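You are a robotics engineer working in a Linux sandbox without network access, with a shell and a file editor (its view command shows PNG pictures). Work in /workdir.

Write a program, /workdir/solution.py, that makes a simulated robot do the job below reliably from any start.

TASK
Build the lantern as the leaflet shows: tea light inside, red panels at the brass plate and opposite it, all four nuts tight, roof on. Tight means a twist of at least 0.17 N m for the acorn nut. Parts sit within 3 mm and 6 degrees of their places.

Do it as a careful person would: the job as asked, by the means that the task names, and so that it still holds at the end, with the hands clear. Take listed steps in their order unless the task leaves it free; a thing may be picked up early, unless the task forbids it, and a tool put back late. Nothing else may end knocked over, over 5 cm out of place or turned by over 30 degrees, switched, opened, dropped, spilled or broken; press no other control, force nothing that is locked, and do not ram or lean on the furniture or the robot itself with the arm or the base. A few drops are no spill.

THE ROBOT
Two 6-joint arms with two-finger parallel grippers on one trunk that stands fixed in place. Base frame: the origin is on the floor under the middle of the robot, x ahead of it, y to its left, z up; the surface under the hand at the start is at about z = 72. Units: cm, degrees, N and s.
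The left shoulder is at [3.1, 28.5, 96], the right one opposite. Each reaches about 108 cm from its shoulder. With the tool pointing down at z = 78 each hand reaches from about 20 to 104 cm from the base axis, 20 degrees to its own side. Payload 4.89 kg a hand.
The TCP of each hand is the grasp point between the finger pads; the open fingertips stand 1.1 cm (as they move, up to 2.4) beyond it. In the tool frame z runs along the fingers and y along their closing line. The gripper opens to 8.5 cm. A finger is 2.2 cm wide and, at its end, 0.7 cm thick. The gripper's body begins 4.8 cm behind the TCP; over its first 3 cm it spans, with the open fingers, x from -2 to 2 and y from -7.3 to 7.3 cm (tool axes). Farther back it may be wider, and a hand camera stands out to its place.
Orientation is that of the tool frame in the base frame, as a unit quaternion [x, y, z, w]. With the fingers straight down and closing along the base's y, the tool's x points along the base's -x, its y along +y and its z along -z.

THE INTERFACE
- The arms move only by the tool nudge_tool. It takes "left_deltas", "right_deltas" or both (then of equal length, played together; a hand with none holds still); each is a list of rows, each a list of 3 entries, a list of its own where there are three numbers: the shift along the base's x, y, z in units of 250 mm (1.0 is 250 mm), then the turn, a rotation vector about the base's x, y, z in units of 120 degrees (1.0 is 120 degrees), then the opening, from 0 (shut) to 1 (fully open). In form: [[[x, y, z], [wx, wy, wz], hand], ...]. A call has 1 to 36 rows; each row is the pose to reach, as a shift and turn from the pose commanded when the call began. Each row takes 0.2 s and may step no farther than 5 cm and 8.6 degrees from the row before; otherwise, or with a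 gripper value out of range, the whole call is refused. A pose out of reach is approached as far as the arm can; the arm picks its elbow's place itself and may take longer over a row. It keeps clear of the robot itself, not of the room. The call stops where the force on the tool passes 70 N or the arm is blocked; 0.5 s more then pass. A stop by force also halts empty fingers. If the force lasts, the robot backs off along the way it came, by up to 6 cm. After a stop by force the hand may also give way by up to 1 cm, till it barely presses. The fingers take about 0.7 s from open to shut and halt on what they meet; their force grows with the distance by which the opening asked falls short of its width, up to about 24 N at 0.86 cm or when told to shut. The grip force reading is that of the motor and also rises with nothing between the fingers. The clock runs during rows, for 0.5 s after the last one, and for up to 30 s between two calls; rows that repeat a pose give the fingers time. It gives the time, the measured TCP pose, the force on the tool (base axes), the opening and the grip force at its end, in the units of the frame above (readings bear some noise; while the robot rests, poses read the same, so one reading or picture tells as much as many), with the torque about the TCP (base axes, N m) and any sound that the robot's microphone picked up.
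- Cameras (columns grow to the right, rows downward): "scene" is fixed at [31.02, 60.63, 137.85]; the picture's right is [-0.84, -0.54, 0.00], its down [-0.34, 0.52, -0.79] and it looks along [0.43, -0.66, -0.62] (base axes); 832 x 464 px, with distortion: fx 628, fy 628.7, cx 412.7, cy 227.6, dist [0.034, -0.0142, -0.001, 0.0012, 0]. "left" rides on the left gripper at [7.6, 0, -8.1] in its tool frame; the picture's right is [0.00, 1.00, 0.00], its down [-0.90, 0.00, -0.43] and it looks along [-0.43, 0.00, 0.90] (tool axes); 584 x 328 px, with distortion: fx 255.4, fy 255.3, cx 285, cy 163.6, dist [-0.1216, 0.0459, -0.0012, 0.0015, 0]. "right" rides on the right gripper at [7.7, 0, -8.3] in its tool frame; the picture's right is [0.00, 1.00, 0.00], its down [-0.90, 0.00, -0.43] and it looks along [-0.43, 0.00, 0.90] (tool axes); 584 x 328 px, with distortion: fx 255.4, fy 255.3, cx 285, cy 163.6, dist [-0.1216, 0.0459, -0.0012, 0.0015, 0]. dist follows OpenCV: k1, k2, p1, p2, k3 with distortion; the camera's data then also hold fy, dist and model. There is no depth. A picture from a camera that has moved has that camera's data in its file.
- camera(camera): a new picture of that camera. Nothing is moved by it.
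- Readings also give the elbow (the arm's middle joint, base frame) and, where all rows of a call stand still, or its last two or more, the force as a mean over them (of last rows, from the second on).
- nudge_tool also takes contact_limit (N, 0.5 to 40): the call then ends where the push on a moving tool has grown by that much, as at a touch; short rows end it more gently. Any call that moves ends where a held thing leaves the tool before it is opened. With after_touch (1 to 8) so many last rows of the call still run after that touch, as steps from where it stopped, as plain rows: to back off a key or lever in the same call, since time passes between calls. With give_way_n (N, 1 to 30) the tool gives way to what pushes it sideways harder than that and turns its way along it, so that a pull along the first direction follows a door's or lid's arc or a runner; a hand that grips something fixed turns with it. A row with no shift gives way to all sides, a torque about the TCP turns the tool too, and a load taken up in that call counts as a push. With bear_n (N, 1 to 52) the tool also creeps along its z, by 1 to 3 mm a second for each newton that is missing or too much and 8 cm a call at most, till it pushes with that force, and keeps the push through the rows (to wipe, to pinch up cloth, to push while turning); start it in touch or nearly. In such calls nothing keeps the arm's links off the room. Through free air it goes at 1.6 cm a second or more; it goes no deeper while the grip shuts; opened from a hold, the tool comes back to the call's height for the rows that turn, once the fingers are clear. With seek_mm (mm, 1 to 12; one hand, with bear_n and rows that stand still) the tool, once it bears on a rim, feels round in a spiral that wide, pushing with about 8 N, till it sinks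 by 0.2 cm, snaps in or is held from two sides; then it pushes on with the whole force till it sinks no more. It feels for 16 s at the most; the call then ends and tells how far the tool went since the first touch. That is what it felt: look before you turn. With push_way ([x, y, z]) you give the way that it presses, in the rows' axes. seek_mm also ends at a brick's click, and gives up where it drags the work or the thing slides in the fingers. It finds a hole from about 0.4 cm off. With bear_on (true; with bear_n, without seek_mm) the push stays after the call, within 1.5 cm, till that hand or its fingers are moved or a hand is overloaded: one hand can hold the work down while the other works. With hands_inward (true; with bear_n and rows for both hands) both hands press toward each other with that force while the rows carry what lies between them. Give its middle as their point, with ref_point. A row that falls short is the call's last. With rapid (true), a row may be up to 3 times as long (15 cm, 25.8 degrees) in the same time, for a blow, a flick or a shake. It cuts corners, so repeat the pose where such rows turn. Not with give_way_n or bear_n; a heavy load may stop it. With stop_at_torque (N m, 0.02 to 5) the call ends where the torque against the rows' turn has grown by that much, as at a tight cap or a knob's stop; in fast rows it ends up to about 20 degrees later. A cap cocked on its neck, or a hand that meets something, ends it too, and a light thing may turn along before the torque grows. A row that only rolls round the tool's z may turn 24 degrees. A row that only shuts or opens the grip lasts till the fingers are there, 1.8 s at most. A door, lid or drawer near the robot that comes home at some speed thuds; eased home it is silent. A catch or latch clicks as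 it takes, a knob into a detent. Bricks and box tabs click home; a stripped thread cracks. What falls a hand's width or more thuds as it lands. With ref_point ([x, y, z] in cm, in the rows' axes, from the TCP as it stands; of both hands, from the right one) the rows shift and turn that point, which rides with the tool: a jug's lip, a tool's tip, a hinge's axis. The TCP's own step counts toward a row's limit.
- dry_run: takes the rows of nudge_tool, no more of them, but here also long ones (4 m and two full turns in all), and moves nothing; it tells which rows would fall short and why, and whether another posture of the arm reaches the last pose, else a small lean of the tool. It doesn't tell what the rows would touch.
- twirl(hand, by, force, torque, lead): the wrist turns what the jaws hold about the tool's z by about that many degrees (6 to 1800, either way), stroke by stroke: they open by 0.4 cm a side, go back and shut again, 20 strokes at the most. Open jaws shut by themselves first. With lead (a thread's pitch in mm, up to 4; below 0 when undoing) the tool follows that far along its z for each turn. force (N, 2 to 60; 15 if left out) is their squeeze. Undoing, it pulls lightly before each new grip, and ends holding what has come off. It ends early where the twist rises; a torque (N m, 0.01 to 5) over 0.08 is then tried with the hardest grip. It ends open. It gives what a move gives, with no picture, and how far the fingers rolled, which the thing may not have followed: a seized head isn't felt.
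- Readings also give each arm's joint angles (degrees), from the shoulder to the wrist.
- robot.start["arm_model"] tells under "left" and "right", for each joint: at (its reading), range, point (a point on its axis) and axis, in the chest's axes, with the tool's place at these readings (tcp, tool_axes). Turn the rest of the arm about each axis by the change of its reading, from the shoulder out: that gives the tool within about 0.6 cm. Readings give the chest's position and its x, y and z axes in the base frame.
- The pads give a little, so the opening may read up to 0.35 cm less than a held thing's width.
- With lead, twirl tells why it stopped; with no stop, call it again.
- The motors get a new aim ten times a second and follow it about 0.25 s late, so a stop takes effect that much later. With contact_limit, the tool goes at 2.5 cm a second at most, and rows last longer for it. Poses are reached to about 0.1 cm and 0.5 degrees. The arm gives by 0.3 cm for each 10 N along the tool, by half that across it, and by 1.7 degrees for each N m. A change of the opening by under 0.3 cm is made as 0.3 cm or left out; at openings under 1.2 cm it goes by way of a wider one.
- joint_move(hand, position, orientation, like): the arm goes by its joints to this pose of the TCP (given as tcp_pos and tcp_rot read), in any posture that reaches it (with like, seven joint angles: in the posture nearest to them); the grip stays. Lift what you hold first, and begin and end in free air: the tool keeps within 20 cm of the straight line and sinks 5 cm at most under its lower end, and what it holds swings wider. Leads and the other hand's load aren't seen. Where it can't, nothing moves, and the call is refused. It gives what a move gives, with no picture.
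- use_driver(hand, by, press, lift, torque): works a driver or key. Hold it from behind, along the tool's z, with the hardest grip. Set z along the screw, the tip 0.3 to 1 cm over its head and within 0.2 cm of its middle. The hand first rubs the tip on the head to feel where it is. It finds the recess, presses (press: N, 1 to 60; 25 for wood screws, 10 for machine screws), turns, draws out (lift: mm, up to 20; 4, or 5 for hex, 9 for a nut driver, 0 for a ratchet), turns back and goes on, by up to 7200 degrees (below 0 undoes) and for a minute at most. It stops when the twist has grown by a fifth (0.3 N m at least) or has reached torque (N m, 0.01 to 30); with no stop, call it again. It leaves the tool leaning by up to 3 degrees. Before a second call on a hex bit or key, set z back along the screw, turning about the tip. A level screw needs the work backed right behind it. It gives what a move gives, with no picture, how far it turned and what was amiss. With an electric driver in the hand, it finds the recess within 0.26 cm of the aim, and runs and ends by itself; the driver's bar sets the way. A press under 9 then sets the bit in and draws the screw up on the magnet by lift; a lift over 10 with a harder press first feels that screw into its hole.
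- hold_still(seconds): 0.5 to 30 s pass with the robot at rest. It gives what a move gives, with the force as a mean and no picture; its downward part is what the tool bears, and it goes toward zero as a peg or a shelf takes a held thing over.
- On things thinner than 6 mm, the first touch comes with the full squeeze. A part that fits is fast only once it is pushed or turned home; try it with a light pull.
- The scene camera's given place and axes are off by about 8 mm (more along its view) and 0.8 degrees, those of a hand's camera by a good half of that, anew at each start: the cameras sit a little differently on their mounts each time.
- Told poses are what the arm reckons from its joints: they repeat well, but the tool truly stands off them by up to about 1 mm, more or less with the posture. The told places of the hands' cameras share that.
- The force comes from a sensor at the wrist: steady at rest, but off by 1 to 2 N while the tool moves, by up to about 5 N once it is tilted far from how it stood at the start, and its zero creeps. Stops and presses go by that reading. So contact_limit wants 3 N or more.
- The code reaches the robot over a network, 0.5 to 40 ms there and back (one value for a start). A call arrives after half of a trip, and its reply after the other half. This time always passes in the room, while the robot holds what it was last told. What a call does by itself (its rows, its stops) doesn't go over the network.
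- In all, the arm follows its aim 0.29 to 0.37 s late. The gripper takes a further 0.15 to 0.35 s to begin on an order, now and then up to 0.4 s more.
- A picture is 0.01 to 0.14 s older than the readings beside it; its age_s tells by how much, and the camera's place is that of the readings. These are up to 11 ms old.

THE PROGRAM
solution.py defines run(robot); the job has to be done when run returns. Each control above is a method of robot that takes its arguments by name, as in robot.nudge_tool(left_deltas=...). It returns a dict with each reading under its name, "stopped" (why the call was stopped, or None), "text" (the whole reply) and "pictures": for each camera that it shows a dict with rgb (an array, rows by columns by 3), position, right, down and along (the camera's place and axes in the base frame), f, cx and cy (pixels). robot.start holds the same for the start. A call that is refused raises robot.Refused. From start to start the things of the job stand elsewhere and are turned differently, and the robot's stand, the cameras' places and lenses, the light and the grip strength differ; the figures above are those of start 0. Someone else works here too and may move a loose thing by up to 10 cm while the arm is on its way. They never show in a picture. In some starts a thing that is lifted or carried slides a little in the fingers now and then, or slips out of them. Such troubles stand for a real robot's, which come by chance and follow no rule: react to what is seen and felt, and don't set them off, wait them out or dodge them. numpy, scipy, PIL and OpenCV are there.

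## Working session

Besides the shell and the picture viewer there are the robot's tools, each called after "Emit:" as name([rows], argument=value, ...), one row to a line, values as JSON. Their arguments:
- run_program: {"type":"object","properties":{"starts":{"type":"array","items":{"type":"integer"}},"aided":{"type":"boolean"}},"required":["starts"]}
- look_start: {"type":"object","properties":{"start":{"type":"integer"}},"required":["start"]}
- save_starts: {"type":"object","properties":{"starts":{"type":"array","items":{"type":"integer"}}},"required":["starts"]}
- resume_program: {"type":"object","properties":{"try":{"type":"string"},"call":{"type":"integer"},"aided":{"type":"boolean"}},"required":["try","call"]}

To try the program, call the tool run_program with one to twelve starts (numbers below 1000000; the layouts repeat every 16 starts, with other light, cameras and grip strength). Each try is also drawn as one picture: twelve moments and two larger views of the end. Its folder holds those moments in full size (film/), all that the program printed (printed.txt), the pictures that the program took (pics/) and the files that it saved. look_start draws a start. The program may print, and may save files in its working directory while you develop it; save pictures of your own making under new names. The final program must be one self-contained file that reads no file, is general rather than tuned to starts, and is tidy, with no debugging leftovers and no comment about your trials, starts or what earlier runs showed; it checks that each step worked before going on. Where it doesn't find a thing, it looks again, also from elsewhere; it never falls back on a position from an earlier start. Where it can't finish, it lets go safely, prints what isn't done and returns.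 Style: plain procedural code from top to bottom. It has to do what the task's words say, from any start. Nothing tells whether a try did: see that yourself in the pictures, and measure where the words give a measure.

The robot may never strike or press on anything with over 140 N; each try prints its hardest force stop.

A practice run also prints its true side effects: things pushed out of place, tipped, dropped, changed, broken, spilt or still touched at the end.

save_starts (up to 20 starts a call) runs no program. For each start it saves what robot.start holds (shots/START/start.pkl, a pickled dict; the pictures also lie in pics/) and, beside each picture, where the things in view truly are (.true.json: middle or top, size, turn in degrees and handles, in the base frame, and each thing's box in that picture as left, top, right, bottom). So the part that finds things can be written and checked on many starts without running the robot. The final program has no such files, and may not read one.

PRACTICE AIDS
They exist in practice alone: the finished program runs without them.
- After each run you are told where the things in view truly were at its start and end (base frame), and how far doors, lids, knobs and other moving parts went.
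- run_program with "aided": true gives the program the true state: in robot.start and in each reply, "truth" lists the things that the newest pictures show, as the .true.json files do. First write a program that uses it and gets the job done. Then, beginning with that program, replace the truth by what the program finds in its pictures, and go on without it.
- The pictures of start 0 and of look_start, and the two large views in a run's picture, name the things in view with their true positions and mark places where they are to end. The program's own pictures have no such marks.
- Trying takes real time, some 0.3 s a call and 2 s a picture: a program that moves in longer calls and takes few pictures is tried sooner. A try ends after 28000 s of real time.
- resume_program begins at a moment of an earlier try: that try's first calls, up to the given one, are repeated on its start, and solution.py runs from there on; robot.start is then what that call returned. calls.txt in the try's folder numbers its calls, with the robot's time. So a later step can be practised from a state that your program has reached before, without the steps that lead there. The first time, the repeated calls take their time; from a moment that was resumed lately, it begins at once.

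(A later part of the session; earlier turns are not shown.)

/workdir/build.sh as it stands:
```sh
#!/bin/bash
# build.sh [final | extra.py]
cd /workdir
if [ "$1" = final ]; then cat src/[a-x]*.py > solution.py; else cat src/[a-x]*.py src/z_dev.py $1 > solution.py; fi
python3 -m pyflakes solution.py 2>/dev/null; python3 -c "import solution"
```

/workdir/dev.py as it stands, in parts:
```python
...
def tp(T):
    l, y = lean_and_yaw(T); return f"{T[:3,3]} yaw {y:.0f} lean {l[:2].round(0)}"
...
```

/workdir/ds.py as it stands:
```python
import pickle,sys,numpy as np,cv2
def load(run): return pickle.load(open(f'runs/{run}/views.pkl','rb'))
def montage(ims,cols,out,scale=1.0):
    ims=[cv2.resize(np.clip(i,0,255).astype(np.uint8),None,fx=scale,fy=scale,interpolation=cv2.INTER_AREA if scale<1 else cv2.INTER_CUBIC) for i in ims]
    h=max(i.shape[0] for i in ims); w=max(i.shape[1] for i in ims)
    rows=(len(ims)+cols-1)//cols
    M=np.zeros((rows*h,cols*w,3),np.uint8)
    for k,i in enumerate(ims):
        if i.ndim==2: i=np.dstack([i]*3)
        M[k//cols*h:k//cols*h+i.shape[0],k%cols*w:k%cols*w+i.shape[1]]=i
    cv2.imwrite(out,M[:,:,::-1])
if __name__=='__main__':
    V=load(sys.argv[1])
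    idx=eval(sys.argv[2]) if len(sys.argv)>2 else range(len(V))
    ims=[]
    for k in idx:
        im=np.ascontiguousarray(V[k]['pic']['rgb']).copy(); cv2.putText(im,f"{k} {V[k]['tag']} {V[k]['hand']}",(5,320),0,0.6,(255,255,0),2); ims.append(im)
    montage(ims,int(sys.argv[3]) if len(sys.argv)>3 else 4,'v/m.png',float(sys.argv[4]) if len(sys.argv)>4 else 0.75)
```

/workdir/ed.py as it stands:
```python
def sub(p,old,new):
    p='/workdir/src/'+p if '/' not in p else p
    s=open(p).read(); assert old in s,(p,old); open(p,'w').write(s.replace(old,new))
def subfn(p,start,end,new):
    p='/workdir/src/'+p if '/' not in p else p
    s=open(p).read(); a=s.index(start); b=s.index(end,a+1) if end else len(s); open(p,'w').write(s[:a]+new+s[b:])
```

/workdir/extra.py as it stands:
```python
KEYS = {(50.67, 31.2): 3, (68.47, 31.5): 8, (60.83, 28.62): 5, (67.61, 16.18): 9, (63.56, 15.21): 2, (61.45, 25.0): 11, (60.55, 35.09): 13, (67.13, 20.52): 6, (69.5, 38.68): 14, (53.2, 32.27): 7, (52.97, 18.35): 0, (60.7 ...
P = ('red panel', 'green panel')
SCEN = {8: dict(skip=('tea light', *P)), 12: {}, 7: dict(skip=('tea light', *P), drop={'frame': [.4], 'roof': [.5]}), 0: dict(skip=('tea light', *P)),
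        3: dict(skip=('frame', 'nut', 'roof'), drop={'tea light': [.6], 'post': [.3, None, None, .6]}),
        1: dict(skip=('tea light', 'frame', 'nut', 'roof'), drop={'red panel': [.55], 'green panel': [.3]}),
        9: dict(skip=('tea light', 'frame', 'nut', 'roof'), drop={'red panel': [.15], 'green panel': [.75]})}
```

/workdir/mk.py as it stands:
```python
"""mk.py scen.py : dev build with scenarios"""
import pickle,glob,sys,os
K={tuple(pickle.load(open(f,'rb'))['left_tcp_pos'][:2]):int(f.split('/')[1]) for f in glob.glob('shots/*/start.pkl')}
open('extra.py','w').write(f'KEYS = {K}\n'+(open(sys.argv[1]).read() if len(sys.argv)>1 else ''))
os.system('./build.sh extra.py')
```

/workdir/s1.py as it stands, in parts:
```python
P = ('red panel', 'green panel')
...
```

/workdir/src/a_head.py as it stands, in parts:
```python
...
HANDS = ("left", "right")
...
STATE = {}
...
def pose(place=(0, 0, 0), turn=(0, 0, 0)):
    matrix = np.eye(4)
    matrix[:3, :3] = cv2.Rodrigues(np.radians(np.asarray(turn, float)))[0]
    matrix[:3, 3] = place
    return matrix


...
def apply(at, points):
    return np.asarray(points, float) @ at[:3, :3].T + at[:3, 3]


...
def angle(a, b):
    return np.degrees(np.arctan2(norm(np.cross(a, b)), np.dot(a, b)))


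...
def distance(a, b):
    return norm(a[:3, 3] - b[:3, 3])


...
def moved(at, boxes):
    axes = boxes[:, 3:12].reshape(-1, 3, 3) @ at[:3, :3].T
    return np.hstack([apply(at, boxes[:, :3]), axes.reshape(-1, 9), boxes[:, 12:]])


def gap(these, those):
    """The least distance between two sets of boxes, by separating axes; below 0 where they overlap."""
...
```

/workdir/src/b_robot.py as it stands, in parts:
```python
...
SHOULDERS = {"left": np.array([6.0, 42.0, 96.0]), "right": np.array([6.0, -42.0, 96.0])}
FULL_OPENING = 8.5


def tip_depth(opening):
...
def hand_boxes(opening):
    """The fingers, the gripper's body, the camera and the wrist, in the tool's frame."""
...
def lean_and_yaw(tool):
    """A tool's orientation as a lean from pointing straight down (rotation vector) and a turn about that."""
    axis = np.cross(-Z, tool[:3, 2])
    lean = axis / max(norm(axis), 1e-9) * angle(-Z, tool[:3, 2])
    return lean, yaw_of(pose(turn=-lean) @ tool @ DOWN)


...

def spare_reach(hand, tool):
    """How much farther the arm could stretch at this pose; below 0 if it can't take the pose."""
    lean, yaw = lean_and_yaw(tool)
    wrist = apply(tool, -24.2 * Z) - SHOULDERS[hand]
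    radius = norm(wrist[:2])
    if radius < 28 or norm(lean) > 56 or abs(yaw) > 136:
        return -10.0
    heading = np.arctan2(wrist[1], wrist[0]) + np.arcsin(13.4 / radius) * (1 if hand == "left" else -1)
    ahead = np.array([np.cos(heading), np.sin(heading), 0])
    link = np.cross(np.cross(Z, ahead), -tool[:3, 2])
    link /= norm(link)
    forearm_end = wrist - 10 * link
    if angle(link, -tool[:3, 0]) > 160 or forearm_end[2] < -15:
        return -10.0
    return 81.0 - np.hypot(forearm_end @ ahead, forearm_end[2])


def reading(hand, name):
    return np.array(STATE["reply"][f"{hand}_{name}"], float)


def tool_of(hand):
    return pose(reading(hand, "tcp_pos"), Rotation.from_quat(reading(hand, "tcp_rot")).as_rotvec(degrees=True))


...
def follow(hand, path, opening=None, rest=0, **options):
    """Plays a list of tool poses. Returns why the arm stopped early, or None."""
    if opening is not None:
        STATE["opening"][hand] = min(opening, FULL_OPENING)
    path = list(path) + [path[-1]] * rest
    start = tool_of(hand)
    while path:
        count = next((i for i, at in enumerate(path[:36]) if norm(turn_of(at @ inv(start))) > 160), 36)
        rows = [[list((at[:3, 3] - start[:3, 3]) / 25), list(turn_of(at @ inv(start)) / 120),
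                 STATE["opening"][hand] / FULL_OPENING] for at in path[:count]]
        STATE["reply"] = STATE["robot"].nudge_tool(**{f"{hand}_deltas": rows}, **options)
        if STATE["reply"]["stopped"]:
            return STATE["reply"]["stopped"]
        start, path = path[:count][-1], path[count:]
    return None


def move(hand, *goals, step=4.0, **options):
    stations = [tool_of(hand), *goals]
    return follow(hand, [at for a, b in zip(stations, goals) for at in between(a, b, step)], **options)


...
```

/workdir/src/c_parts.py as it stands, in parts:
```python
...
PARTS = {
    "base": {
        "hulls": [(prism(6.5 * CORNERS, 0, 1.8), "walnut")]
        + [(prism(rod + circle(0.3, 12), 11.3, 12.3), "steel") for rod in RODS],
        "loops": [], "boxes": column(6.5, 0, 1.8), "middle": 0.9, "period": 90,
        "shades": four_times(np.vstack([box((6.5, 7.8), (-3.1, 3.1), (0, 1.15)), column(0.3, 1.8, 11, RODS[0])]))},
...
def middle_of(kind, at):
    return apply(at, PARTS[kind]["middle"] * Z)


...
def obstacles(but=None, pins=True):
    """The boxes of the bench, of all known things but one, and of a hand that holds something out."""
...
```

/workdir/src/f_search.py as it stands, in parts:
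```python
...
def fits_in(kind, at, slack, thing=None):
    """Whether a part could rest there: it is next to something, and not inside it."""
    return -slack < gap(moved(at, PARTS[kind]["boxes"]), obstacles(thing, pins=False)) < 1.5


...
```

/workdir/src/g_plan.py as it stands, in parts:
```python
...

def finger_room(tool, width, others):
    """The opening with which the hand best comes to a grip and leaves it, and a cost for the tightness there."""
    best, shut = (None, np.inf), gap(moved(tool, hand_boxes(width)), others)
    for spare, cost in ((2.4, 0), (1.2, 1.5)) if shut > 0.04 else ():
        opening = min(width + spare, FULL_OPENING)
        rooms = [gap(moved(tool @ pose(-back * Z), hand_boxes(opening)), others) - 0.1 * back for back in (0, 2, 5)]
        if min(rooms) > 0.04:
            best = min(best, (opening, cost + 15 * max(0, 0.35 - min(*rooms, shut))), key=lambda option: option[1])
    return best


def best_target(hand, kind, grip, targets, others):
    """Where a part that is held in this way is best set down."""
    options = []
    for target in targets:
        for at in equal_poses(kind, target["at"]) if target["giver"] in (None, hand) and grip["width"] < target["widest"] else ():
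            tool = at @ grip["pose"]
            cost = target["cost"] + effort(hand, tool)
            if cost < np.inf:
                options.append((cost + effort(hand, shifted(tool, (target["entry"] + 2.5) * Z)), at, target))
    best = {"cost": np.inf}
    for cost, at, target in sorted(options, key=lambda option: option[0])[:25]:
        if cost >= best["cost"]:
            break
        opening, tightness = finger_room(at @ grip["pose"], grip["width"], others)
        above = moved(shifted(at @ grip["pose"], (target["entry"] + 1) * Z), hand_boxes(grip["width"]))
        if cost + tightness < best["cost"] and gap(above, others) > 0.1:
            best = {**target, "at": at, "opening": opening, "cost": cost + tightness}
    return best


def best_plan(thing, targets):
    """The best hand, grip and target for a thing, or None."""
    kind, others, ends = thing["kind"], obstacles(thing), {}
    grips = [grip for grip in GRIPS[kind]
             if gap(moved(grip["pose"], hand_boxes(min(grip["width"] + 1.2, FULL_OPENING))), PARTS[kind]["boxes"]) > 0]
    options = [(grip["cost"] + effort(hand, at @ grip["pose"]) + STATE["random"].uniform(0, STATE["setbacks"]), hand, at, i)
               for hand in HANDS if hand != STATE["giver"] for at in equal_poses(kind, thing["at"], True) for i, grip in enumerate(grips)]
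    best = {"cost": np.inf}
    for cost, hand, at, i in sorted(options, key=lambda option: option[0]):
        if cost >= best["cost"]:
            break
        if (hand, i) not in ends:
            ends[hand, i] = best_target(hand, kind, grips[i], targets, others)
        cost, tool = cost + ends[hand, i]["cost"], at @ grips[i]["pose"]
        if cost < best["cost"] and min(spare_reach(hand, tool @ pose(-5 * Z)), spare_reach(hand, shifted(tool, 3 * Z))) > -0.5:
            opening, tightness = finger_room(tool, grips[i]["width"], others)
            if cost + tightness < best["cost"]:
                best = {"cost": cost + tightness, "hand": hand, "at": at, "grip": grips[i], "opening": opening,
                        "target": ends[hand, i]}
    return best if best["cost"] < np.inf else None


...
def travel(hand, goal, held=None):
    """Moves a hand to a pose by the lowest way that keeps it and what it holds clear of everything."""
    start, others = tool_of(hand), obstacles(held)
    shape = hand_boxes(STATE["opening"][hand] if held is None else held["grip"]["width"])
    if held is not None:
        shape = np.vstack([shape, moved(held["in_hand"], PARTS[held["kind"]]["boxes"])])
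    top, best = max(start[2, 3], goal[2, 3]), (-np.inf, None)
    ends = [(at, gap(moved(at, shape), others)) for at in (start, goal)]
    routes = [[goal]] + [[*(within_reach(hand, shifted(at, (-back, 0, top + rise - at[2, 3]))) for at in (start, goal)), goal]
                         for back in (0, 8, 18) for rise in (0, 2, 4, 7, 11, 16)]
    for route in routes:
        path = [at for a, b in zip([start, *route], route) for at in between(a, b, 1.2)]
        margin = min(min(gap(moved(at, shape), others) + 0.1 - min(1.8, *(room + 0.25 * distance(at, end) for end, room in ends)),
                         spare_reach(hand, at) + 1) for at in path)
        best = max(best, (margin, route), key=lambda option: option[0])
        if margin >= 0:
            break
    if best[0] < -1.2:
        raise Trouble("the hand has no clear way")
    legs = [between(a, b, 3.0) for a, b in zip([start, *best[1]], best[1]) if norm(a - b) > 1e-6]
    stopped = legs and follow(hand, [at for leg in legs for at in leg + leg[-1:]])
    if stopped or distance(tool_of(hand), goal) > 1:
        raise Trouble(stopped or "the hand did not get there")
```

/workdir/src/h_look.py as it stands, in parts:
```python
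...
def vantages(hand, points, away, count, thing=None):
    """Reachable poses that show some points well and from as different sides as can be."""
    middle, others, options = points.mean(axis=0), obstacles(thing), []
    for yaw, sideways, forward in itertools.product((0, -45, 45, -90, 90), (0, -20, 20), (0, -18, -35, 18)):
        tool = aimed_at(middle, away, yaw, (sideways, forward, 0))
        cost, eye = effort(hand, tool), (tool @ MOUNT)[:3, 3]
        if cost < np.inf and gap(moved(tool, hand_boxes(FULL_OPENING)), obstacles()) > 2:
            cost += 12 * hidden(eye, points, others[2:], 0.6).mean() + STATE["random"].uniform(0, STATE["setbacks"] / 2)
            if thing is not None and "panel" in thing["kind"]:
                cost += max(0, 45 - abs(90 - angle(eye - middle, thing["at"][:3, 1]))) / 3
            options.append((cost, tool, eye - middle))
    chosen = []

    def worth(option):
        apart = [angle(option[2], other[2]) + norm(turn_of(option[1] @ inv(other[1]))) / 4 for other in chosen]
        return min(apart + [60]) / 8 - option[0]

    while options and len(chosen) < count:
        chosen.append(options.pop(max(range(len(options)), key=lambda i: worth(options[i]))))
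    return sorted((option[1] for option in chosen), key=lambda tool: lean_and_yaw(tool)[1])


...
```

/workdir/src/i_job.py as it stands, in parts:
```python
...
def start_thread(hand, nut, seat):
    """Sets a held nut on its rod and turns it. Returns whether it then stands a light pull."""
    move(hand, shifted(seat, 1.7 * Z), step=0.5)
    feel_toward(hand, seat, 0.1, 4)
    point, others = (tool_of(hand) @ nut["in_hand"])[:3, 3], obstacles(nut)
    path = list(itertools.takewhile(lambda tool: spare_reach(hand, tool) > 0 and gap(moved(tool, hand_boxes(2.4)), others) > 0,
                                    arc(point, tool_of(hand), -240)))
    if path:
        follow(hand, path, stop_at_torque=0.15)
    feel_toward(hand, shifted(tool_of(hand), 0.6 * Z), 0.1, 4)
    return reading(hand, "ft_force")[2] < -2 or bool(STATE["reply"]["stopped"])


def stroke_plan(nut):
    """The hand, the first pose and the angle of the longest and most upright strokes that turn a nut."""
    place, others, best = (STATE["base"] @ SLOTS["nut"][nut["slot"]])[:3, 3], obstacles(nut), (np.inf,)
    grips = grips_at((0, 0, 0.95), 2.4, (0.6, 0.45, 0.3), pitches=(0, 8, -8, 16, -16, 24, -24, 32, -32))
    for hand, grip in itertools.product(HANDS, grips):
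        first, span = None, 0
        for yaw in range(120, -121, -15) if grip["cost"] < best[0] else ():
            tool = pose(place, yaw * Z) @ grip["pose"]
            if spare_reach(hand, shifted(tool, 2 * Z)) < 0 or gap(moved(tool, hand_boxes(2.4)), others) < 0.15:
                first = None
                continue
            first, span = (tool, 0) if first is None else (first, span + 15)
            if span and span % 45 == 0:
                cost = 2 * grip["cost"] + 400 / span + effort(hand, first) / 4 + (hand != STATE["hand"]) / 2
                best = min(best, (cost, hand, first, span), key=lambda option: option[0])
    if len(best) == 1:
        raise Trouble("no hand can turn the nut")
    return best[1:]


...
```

View /workdir/start0/pics/000_scene.png

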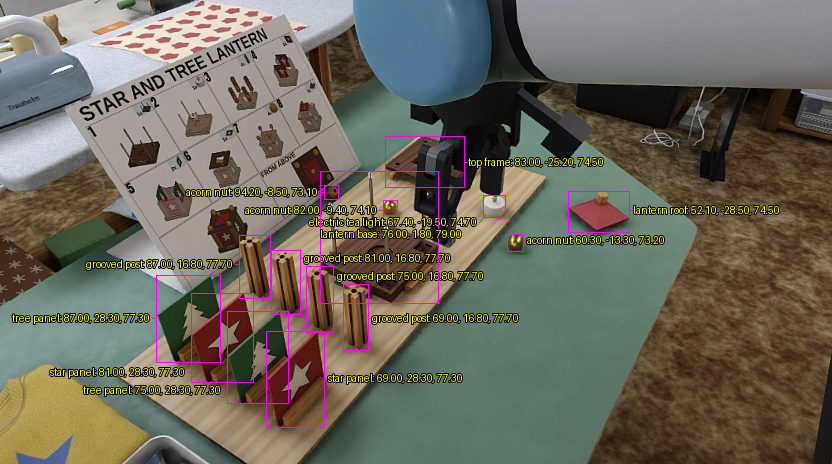

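```bash
cd /workdir; ls runs/018_start7; sed -n 600,612p runs/018_start7/calls.txt | cut -c1-400; python3 - <<'E'
from dev import *
V=load('018_start7')
for i in range(122,129):
    v=V[i]; STATE['reply']=v['reply']; h=v['hand']; print(i,v['tag'],h,v['call'],tp(tool_of(h)),round(spare_reach(h,tool_of(h)),1),v['reply'][h+'_joint angles'])
E
```

```text
calls.txt
film
film.png
log.txt
pics
printed.txt
solution.py
views.pkl
600 1291.6 s camera
601 1296.3 s nudge_tool
602 1296.3 s camera
603 1298.6 s nudge_tool
604 1298.6 s camera
605 1301.6 s nudge_tool
606 1308.7 s nudge_tool
607 1308.7 s camera
608 1310.4 s nudge_tool
609 1313.2 s nudge_tool
610 1314.5 s nudge_tool
611 1315.9 s nudge_tool
612 1318.2 s nudge_tool
122 inspect left 528 [85.88  9.88 94.8 ] yaw 90 lean [-0.  0.] 2.5 [12.9, 57.4, 0.0, 32.4, 89.8, 90.0, 102.7]
123 inspect left 600 [90.55 -7.38 79.83] yaw -90 lean [ 20. -35.] 0.2 [30.4, 83.3, 0.0, 16.6, 123.1, 124.3, -66.9]
124 inspect left 602 [91.8  -2.63 82.75] yaw 45 lean [ 20. -35.] 2.0 [27.3, 75.2, 0.0, 29.4, 129.7, 122.9, 64.8]
125 inspect left 604 [92.27  1.28 82.38] yaw 90 lean [ -0. -18.] 2.6 [18.6, 69.5, 0.0, 32.9, 119.5, 95.7, 108.0]
126 pick left 607 [91.94 -1.08 80.22] yaw -15 lean [ -8. -29.] 6.5 [19.1, 66.8, 0.0, 48.4, 145.3, 92.1, 3.3]
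127 survey left 615 [57.08 25.71 99.28] yaw 0 lean [0. 0.] 30.9 [3.3, 7.5, 0.0, 104.4, 111.9, 90.2, 3.6]
128 survey left 617 [71.01 41.7  99.21] yaw -0 lean [0. 0.] 20.7 [-11.6, 22.6, 0.0, 84.9, 107.3, 90.1, -11.9]
```

```bash
cd /workdir; cat > s2.py <<'E'
def dev_run(robot):
    STATE.update(robot=robot, reply=robot.start, opening=dict.fromkeys(HANDS, 4.8))
    h='left'; t=tool_of(h); print(tp(t))
    rows=[[list(t[:3,2]*d/25),[0,0,0],4.8/8.5] for d in (1,2,3,4,5,6)]
    r=robot.r.dry_run(left_deltas=rows); print(r.keys()); print(r['text'])
    for d in (2.5,1,1,.5):
        g=tool_of(h)@pose(d*Z); move(h,g,step=.25,contact_limit=5); print(tp(tool_of(h)),distance(g,tool_of(h)),reading(h,'joint angles'),reading(h,'ft_force'),STATE['reply']['text'][:300].split('\n')[0])
    print(STATE['reply']['text'])
    print(robot.r.start.keys())
E
python3 mk.py s2.py
```

```text
(no output)
```

Emit:
resume_program(try="018_start7", call=607, aided=true)

```text
start 7: the program ran to its end; ended at 1316 s after 5 calls; force stops 0; side effects: lantern nut1 is still touched; picture: runs/019_start7/film.png
truly, at the start (base frame, cm): electric tea light middle [72.3, -6.7, 74.7], turned -73.0 degrees; grooved post middle [74.0, 26.8, 77.7], turned -90.0 degrees; grooved post middle [80.0, 26.8, 77.7], turned -90.0 degrees; grooved post middle [86.0, 26.8, 77.7], turned -90.0 degrees; grooved post middle [92.0, 26.8, 77.7], turned -90.0 degrees; star panel middle [74.0, 38.3, 77.3], turned -90.0 degrees; star panel middle [86.0, 38.3, 77.3], turned -90.0 degrees; tree panel middle [80.0, 38.3, 77.3], turned -90.0 degrees; tree panel middle [92.0, 38.3, 77.3], turned -90.0 degrees; top frame middle [88.0, -15.2, 74.5], turned -90.0 degrees; lantern roof middle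 [68.0, -14.6, 75.2], turned -89.0 degrees; acorn nut middle [63.1, 0.2, 73.2], turned -178.0 degrees; acorn nut middle [80.0, -0.7, 74.1], turned -90.0 degrees; acorn nut middle [82.5, -4.5, 74.1], turned -178.0 degrees; acorn nut middle [94.8, -1.8, 74.1], turned 88.0 degrees; lantern base middle [81.0, 11.8, 79.0], turned -90.0 degrees
truly, at the end (base frame, cm): electric tea light middle [72.3, -6.7, 74.7], turned -73.0 degrees; grooved post middle [85.9, 16.5, 78.9], turned -91.0 degrees; grooved post middle [76.3, 16.5, 78.9], turned -92.0 degrees; grooved post middle [76.2, 6.9, 78.9], turned -91.0 degrees; grooved post middle [85.8, 6.9, 78.9], turned -91.0 degrees; star panel middle [74.1, 38.3, 77.3], turned -90.0 degrees; star panel middle [86.1, 38.3, 77.3], turned -90.0 degrees; tree panel middle [80.1, 38.3, 77.3], turned -90.0 degrees; tree panel middle [92.1, 38.3, 77.3], turned -90.0 degrees; top frame middle [81.1, 11.7, 84.1], turned -90.0 degrees; lantern roof middle [67.8, -14.6, 75.2], turned -90.0 degrees; acorn nut middle [76.3, 16.5, 85.7], turned -179.0 degrees; acorn nut middle [85.9, 6.9, 85.7], turned -169.0 degrees; acorn nut middle [94.8, -1.8, 74.1], turned 88.0 degrees; lantern board middle [83.0, 11.8, 73.3], turned -90.0 degrees; lantern base middle [81.1, 11.7, 79.0], turned -90.0 degrees
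[91.95 -1.08 80.23] yaw -15 lean [ -8. -29.]
dict_keys(['stopped', 'text', 'every row is in reach', 'truth', 'pictures'])
every row is in reach
[93.12 -1.35 78.03] yaw -15 lean [ -8. -29.] 0.07860775551071823 [ 19.   70.5   0.   44.1 144.6  92.    3.2] [ 0.6 -0.6 -0.5] time_s: 1311.4
[93.64 -1.53 77.21] yaw -15 lean [ -8. -29.] 0.0759613388129011 [ 19.1  72.1   0.   41.9 144.1  92.    3.2] [ 1.1 -1.2 -0.6] time_s: 1313.0
[94.21 -1.7  76.74] yaw -15 lean [ -8. -29.] 0.4056940808002283 [ 19.   73.6   0.   39.6 143.6  92.    3.2] [ 1.2 -0.4 -0.5] time_s: 1314.7
[94.48 -1.8  76.74] yaw -15 lean [ -8. -30.] 0.43356611563906294 [ 19.   74.2   0.   38.5 143.4  92.    3.2] [ 0.9 -0.5 -0.4] time_s: 1315.9
time_s: 1315.9
left_tcp_pos: [94.48, -1.8, 76.74]
left_tcp_rot: [0.128, 0.956, -0.034, 0.263]
left_ft_force: [0.9, -0.5, -0.4]
left_ft_torque: [0.09, 0.11, 0.03]
left_opening: 4.85
left_gripper_force: 0.0
left_joint angles: [19.0, 74.2, 0.0, 38.5, 143.4, 92.0, 3.2]
left_elbow: [44.4, 28.01, 107.5]
right_tcp_pos: [47.94, -45.05, 104.01]
right_tcp_rot: [0.0, 1.0, 0.001, 0.004]
right_ft_force: [0.1, 0.1, 0.1]
right_ft_torque: [-0.04, 0.01, 0.02]
right_opening: 8.47
right_gripper_force: 0.1
right_joint angles: [-22.8, -11.2, 0.0, 115.3, 104.5, 89.8, -22.8]
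right_elbow: [-1.33, -38.18, 137.7]
left joints allow a turn about the tool's z of: [170.0, -170.0]
the left forearm leant on something, up to 24 N
chest position: [-0.08, 0.0, 96.0]
chest axes: [[1.0, 0.0, 0.0008], [0.0, 1.0, 0.0001], [-0.0008, -0.0001, 1.0]]
dict_keys(['stopped', 'text', 'time_s', 'left_tcp_pos', 'left_tcp_rot', 'left_ft_force', 'left_ft_torque', 'left_opening', 'left_gripper_force', 'left_joint angles', 'left_elbow', 'right_tcp_pos', 'right_tcp_rot', 'right_ft_force', 'right_ft_torque', 'right_opening', 'right_gripper_force', 'right_joint angles', 'right_elbow', 'chest position', 'chest axes', 'taken', 'truth', 'pictures', 'arm_model'])
```

```bash
cd /workdir; python3 - <<'E'
from dev import *
S=pickle.load(open('shots/7/start.pkl','rb'))
M=S['arm_model']['left']
for k,v in M.items(): print(k,v)
print(S['chest position'], S['left_joint angles'])
E
grep -l "leant" runs/*/printed.txt
```

```text
at [-4.48, -1.65, 0.0, 108.7, 107.1, 90.07, -4.57]
range [[-170.0, 170.0], [-95.0, 112.0], [0.0, 0.0], [2.0, 164.0], [-66.0, 273.0], [-170.0, 170.0], [-175.0, 175.0]]
point [[6.0, 42.0, 0.0], [7.08, 28.24, 0.0], [7.08, 28.24, 0.0], [4.83, 41.21, 42.48], [42.2, 44.13, 30.99], [43.19, 31.47, 30.99], [53.17, 32.27, 21.0]]
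axis [[0.0, 0.0, -1.0], [-0.0781, 0.9969, 0.0], [0.0, 0.0, 0.0], [-0.0781, 0.9969, 0.0], [0.0781, -0.9969, 0.0], [0.9969, 0.0781, 0.0009], [-0.0008, -0.0012, 1.0]]
slides [False, False, False, False, False, False, False]
tcp [53.18, 32.28, 6.8]
tool_axes [[-1.0, 0.0016, -0.0008], [0.0016, 1.0, 0.0012], [0.0008, 0.0012, -1.0]]
[-0.0, -0.0, 95.99] [-4.5, -1.7, 0.0, 108.7, 107.1, 90.1, -4.6]
runs/019_start7/printed.txt
```

View /workdir/runs/019_start7/film.png

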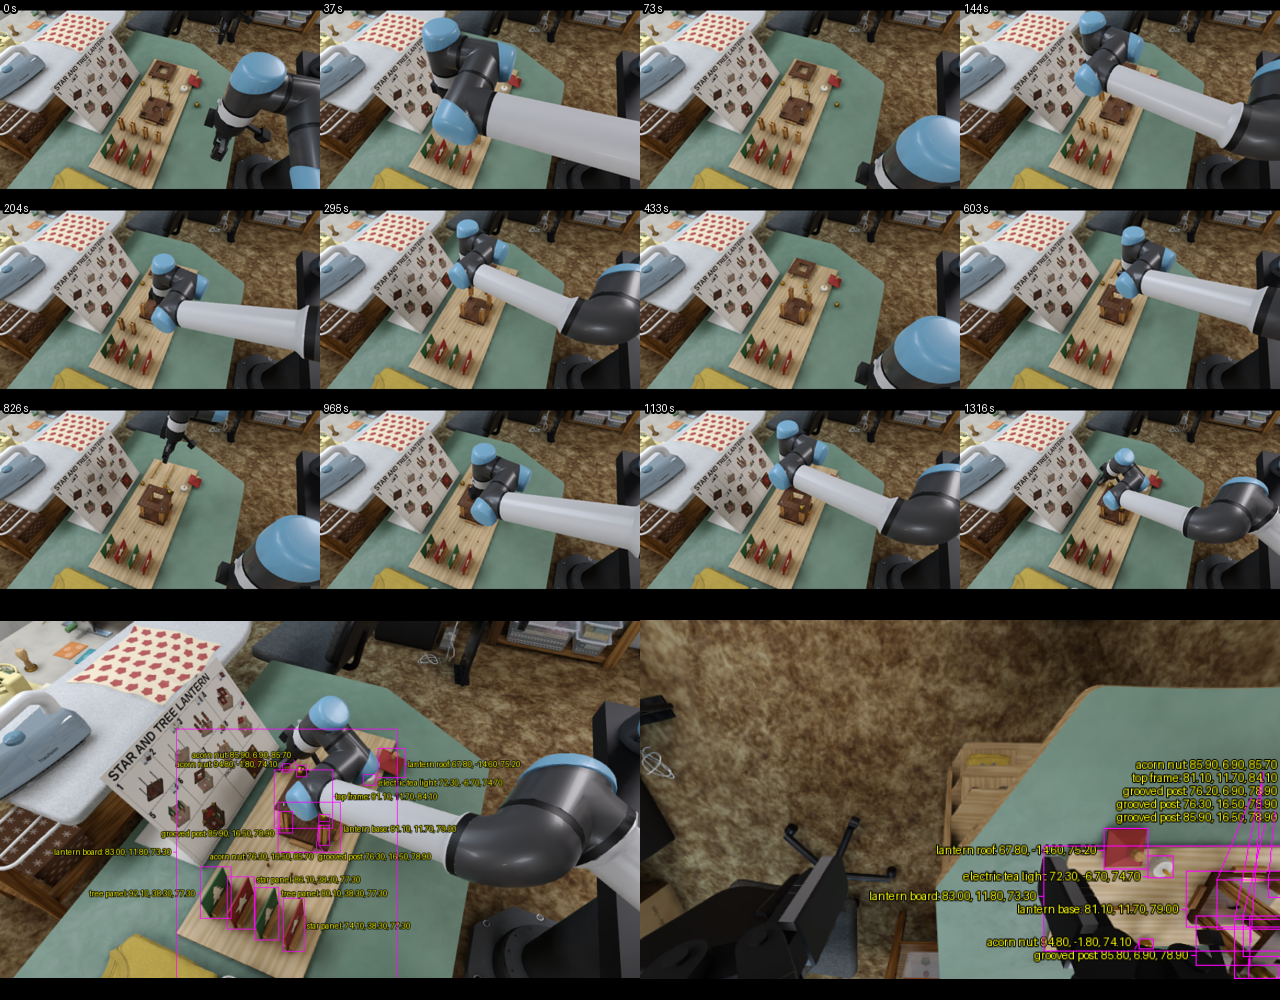

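```bash
cd /workdir; python3 - <<'E'
from dev import *
S=pickle.load(open('shots/7/start.pkl','rb'))
M=S['arm_model']['left']
q=np.array([19.0, 74.2, 0.0, 38.5, 143.4, 92.0, 3.2])
for q in ([19.0, 74.2, 0.0, 38.5, 143.4, 92.0, 3.2],[ 19.,73.6,0.,39.6,143.6,92.,3.2]):
    T=pose((0,0,96)); P=[]
    for a,p,ax,qq in zip(M['at'],M['point'],M['axis'],q):
        P.append(apply(T,p)); T=T@pose(p,np.array(ax)*(qq-a))@pose(-np.array(p))
    print(np.array(P)[3:],apply(T,M['tcp']))
    e,w1,w2=P[3],P[4],P[5]
    n=np.array([76.3,16.5,85.7])
    def seg(a,b): t=np.clip((n-a)@(b-a)/norm(b-a)**2,0,1); return norm(a+t*(b-a)-n)-1.2,t
    print(seg(e,w1),seg(w1,w2))
E
```

```text
[[ 44.44  28.03 107.58]
 [ 78.63  16.24  92.46]
 [ 74.5    4.24  92.45]
 [ 87.57   0.11  88.97]] [94.58 -1.79 76.77]
(np.float64(5.952168977487933), np.float64(1.0)) (np.float64(5.933267197544914), np.float64(0.04092046559926424))
[[ 44.32  28.07 108.01]
 [ 78.39  16.33  92.57]
 [ 74.26   4.32  92.57]
 [ 87.31   0.2   89.01]] [94.26 -1.67 76.77]
(np.float64(5.981593102072805), np.float64(1.0)) (np.float64(5.962770931674707), np.float64(0.04091833580218862))
```

```bash
cd /workdir; for r in 017_start4 018_start7 018_start8 018_start0 018_start12; do echo == $r; grep -B3 -A3 "  >.*held thing left" runs/$r/log.txt | grep -v "survey\|TROUBLE\|^--" | sed -e 's/  */ /g' | cut -c1-150; done
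```

```text
== 017_start4
[450s c233 v79] inspected red panel left q 0.85 [76.08 28.35 77.34] tilt 0 yaw 89.8 err [0.08 0.05 0.04] true tilt 0 yaw -90.0 slot None
[450s c233 v79] plan 0.1s left cost 7.1 w 0.3 o 2.7/2.7 [76.08 28.35 81.67] yaw 90 lean [-0. 0.] -> slot 1 [75.85 1.83 83.46] yaw -90 lean [0. 0.]
[463s c240 v80] picked o 0.29 grip 31.5
[466s c241 v80] > {} stopped in row 15 (left hand): the held thing left the tool; the commanded pose is now the measured one [75.93 19.17 96.98] yaw 2
[520s c268 v92] inspected red panel left q 0.80 [79.12 19.13 74.29] tilt 81 yaw 36.2 err [ 0.12 0.03 -0.01] true tilt 81 yaw -136.0 slot None
== 018_start7
[412s c199 v68] inspected frame right q 0.84 [ 88.14 -16.14 74.52] tilt 0 yaw 0.1 err [0.04 0.06 0.02] true tilt 0 yaw -90.0 slot None
[412s c199 v68] plan 0.2s right cost 8.5 w 3.5 o 5.9/5.9 [ 87.8 -20.89 75.86] yaw 0 lean [ 0. -15.] -> slot 0 [80.72 6.96 85.46] yaw -0 lean [ -0. -15
[424s c206 v69] picked o 3.48 grip 36.1
[426s c207 v69] > the held thing left the tool [ 87.73 -20.84 87.16] yaw 0 lean [ -0. -15.] F [-0.3 -0.4 -0.5] T [ 0.06 -0.06 0.03] o 1.99
[492s c237 v81] inspected frame right q 0.89 [ 89.06 -16.74 74.54] tilt 0 yaw -0.9 err [0.06 0.06 0.04] true tilt 0 yaw -91.0 slot None
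[774s c366 v96] inspected nut left q 0.91 [80.14 -0.81 74.12] tilt 0 yaw -11.6 err [ 0.14 -0.11 0.02] true tilt 0 yaw -90.0 slot None
[774s c366 v96] plan 1.2s left cost 5.5 w 2.4 o 4.8/4.8 [80.14 -0.81 75.69] yaw 90 lean [-0. 0.] -> slot 1 [76.29 16.51 87.29] yaw 0 lean [-0. -0.]
[787s c373 v97] picked o 2.36 grip 0.3
[788s c374 v97] > the held thing left the tool [80.14 -0.83 81.04] yaw 90 lean [ 0. -0.] F [ 1.3 -0.3 0.3] T [0.06 0.19 0.01] o 0.8
[860s c407 v110] inspected nut left q 0.93 [80.25 -0.91 74.14] tilt 0 yaw 2.1 err [ 0.15 -0.11 0.04] true tilt 0 yaw -66.0 slot None
[1647s c752 v182] inspected nut left q 0.92 [94.93 -1.93 74.13] tilt 0 yaw 1.6 err [ 0.13 -0.13 0.03] true tilt 0 yaw 88.0 slot None
[1647s c752 v182] plan 1.1s left cost 11.9 w 2.4 o 4.8/4.8 [94.31 -2.1 75.89] yaw 15 lean [ 8. -29.] -> slot 0 [85.24 16.51 87.49] yaw 0 lean [ -0. -3
[1663s c759 v183] picked o 2.32 grip 37.3
[1664s c760 v183] > the held thing left the tool [93.52 -1.81 91.21] yaw 15 lean [ 8. -29.] F [ 1.3 -0.7 -1. ] T [0.14 0.11 0.08] o 0.84
[1734s c792 v196] inspected nut left q 0.90 [94.37 -2.64 74.13] tilt 0 yaw 0.3 err [ 0.07 -0.04 0.03] true tilt 0 yaw 80.0 slot None
== 018_start8
[274s c135 v49] inspected post left q 0.70 [92.02 26.78 77.67] tilt 0 yaw 0.8 err [ 0.02 -0.02 -0.03] true tilt 0 yaw -90.0 slot None
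[274s c135 v49] plan 0.2s left cost 5.3 w 2.0 o 4.4/4.4 [92.02 26.78 81.86] yaw 1 lean [-0. -0.] -> slot 3 [85.79 6.98 83.05] yaw -0 lean [-0. -0.]
[288s c142 v50] picked o 1.99 grip 40.8
[291s c143 v50] > the held thing left the tool [87.18 11.27 96.59] yaw 0 lean [0. 0.] F [-0.1 -0.5 -0.2] T [ 0.09 -0.01 0. ] o 0.4
[362s c170 v62] inspected post left q 0.67 [89.03 17.37 77.67] tilt 0 yaw -179.1 err [ 0.03 -0.03 -0.03] true tilt 0 yaw -90.0 slot None
[918s c416 v91] inspected nut left q 0.89 [82.51 -4.7 74.08] tilt 0 yaw -0.4 err [ 0.01 -0. -0.02] true tilt 0 yaw 88.0 slot None
[918s c416 v91] plan 1.3s left cost 6.5 w 2.4 o 4.8/4.8 [82.51 -4.7 75.64] yaw -30 lean [0. 0.] -> slot 3 [85.79 6.98 87.23] yaw 0 lean [-0. -0.]
[934s c423 v92] picked o 2.36 grip 40.4
[936s c424 v92] > the held thing left the tool [83.52 -1.19 90.44] yaw -21 lean [ 0. -0.] F [-0.4 -0.6 0.2] T [ 0.12 -0.09 0. ] o 0.87
[1005s c457 v105] inspected nut left q 0.91 [80.18 2.48 74.07] tilt 0 yaw -178.1 err [-0.02 -0.02 -0.03] true tilt 0 yaw 29.0 slot None
[1440s c638 v137] inspected nut left q 0.89 [58.88 23.92 73.17] tilt 0 yaw 4.3 err [-0.02 0.02 -0.03] true tilt 0 yaw 133.0 slot None
[1440s c638 v137] plan 0.7s left cost 3.6 w 2.4 o 4.8/4.8 [58.88 23.92 74.73] yaw 0 lean [ 0. -0.] -> slot 0 [85.79 16.58 87.23] yaw 0 lean [-0. -0.]
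[1454s c645 v138] picked o 2.39 grip 40.7
[1458s c646 v138] > the held thing left the tool [73.71 19.83 92.54] yaw 0 lean [ 0. -0.] F [ 0.1 -1.3 -0.3] T [0.19 0.01 0. ] o 0.8
[1524s c679 v151] inspected nut left q 0.87 [57. 35.7 73.27] tilt 91 yaw -101.6 err [ 0. -0. 0.07] true tilt 90 yaw -99.0 slot None
== 018_start0
== 018_start12
```

```bash
cd /workdir
python3 - <<'E'
from ed import *
subfn('b_robot.py','def spare_reach','def reading','''def arm_links(hand, tool):
    """For a pose of the tool: the arm's heading, and from the shoulder its forearm's end, its bend and its wrist."""
    wrist, offset = apply(tool, -24.2 * Z) - SHOULDERS[hand], 13.4 if hand == "left" else -13.4
    heading = np.arctan2(wrist[1], wrist[0]) + np.arcsin(offset / max(norm(wrist[:2]), 14))
    ahead, across = np.array([np.cos(heading), np.sin(heading), 0]), np.array([-np.sin(heading), np.cos(heading), 0])
    link = np.cross(tool[:3, 2], across)
    bend = wrist - 10 * link / norm(link)
    return ahead, bend + offset * across, bend, wrist


def spare_reach(hand, tool):
    """How much farther the arm could stretch at this pose; below 0 if it can't take the pose."""
    lean, yaw = lean_and_yaw(tool)
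    _, forearm_end, bend, wrist = arm_links(hand, tool)
    if norm(wrist[:2]) < 28 or norm(lean) > 56 or abs(yaw) > 136 or angle(bend - wrist, tool[:3, 0]) > 160:
        return -10.0
    return 81.0 - norm(forearm_end)


def clearance(hand, tool, shape, others):
    """How far some boxes that ride on the tool, and the arm's links behind them, stay from other boxes."""
    ahead, forearm_end, bend, wrist = arm_links(hand, tool)
    span = min(norm(forearm_end), 81.6)
    rise = np.arctan2(forearm_end[2], forearm_end @ ahead) + np.arccos((span ** 2 + 270) / (85 * span))
    elbow = 42.5 * (np.cos(rise) * ahead + np.sin(rise) * Z)
    points = SHOULDERS[hand] + np.vstack([np.linspace(forearm_end, elbow, 12), np.linspace(bend, wrist, 4),
                                          np.linspace(1.2 * forearm_end - 0.2 * bend, bend, 7)])
    local = others[:, 3:12].reshape(-1, 3, 3) @ (points.T - others[:, :3, None])
    links = norm(np.maximum(np.abs(local) - others[:, 12:, None], 0), axis=1).min() - LINK_RADIUS
    return min(links, gap(moved(tool, shape), others))


''')
sub('b_robot.py','FULL_OPENING = 8.5\n','FULL_OPENING = 8.5\nLINK_RADIUS = 6.7\n')
sub('b_robot.py','''            return STATE["reply"]["stopped"]
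''','''            return STATE["reply"]["stopped"]
        if "leant on" in STATE["reply"]["text"]:
            return "the arm touched something"
''')
# planner
subfn('g_plan.py','def finger_room','def best_target','''def finger_room(hand, tool, width, others):
    """The opening with which the hand best comes to a grip and leaves it, and a cost for the tightness there."""
    best, shut = (None, np.inf), clearance(hand, tool, hand_boxes(width), others)
    for spare, cost in ((2.4, 0), (1.2, 1.5)) if shut > 0.04 else ():
        opening = min(width + spare, FULL_OPENING)
        rooms = [clearance(hand, tool @ pose(-back * Z), hand_boxes(opening), others) - 0.1 * back
                 for back in (0, 2, 5)]
        if min(rooms) > 0.04:
            best = min(best, (opening, cost + 15 * max(0, 0.35 - min(*rooms, shut))), key=lambda option: option[1])
    return best


''')
sub('g_plan.py','finger_room(at @ grip["pose"], grip','finger_room(hand, at @ grip["pose"], grip')
sub('g_plan.py','finger_room(tool, grips','finger_room(hand, tool, grips')
sub('g_plan.py','ends = [(at, gap(moved(at, shape), others))','ends = [(at, clearance(hand, at, shape, others))')
sub('g_plan.py','min(min(gap(moved(at, shape), others) + 0.1','min(min(clearance(hand, at, shape, others) + 0.1')
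sub('h_look.py','gap(moved(tool, hand_boxes(FULL_OPENING)), obstacles()) > 2','clearance(hand, tool, hand_boxes(FULL_OPENING), everything) > 2')
sub('h_look.py','middle, others, options = points.mean(axis=0), obstacles(thing), []','middle, others, everything, options = points.mean(axis=0), obstacles(thing), obstacles(), []')
sub('i_job.py','gap(moved(tool, hand_boxes(2.4)), others) > 0,','clearance(hand, tool, hand_boxes(2.4), others) > 0,')
sub('i_job.py','gap(moved(tool, hand_boxes(2.4)), others) < 0.15','clearance(hand, tool, hand_boxes(2.4), others) < 0.15')
# duplicates
sub('f_search.py','''    return -slack < gap(moved(at, PARTS[kind]["boxes"]), obstacles(thing, pins=False)) < 1.5
''','''    taken = any(norm(middle_of(kind, at) - middle_of(other["kind"], other["at"])) < 1.5
                and (other["kind"] == kind or "panel" in kind and "panel" in other["kind"])
                for other in STATE["things"] if other is not thing)
    return not taken and -slack < gap(moved(at, PARTS[kind]["boxes"]), obstacles(thing, pins=False)) < 1.5
''')
E
cat t7.py; cat t11.py
```

```text
exec(open('dev.py').read())
def tp(T):
    l, y = lean_and_yaw(T); return f"{T[:3,3]} yaw {y:.0f} lean {l[:2].round(0)}"
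for s in map(int,sys.argv[1:]):
    W,B=views_of(s); set_pine(W,B); T=[t for t in things_of(W) if t['name'] in KIND and 'base' not in t['name']]
    STATE.update(bench=B,base=B,things=[],setbacks=0,random=np.random.default_rng(0),hand='right')
    for t in T:
        k=KIND[t['name']][0]; th={'kind':k,'at':true_pose(t),'slot':None}
        if t['tilt']: th['at']=pose(t['centre'],-t['tilt']*Y if k!='nut' else t['tilt']*Y)@pose(-KIND[t['name']][1]*Z)
        STATE['things'].append(th)
    for kind in SLOTS:
        for th in sorted([t for t in STATE['things'] if t['kind']==kind],key=lambda t:t['at'][0,3]):
            while th['slot'] is None:
                t0=time.time(); p=plan_for(th)
                print(s,kind,f"{time.time()-t0:.1f}s", p['hand'], f"cost {p['cost']:.1f} w {p['grip']['width']} o {p['opening']:.1f}/{p['target']['opening']:.1f}", tp(p['at'] @ p['grip']['pose']), '-> slot', p['target']['slot'], tp(p['target']['at'] @ p['grip']['pose']))
                th['at']=p['target']['at']; th['slot']=p['target']['slot']
            if kind=='nut': t0=time.time(); r=stroke_plan(th); print('   strokes',r[0],tp(r[1]),r[2],f"{time.time()-t0:.1f}s")
exec(open('dev.py').read())
V=load('017_start4'); restore(V,90); W=[view_of(V[i]) for i in (90,91)]
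th=nearest_thing('red panel',np.array([79,19,74])); th['at'],q=best_fit('red panel',look_alikes('red panel',th['at']),W,th); print(q,vs_truth('red panel',th['at'],W[0]['truth']))
def show(p): print(p['hand'], f"cost {p['cost']:.1f} w {p['grip']['width']} pt {p['grip']['point']} o {p['opening']:.1f}/{p['target']['opening']:.1f}", tp(p['at'] @ p['grip']['pose']), '-> slot', p['target']['slot'],p['target'].get('giver'), tp(p['target']['at'] @ p['grip']['pose']))
t0=time.time(); p=plan_for(th); show(p); print(time.time()-t0)
T=p['target']['at']@p['grip']['pose']; h=p['hand']
STATE['reply']=dict(STATE['reply']); STATE['reply'].update({h+'_tcp_pos':T[:3,3],h+'_tcp_rot':Rotation.from_matrix(T[:3,:3]).as_quat(),h+'_opening':8.3}); STATE['giver']=h; th['at']=p['target']['at']
show(plan_for(th))
```

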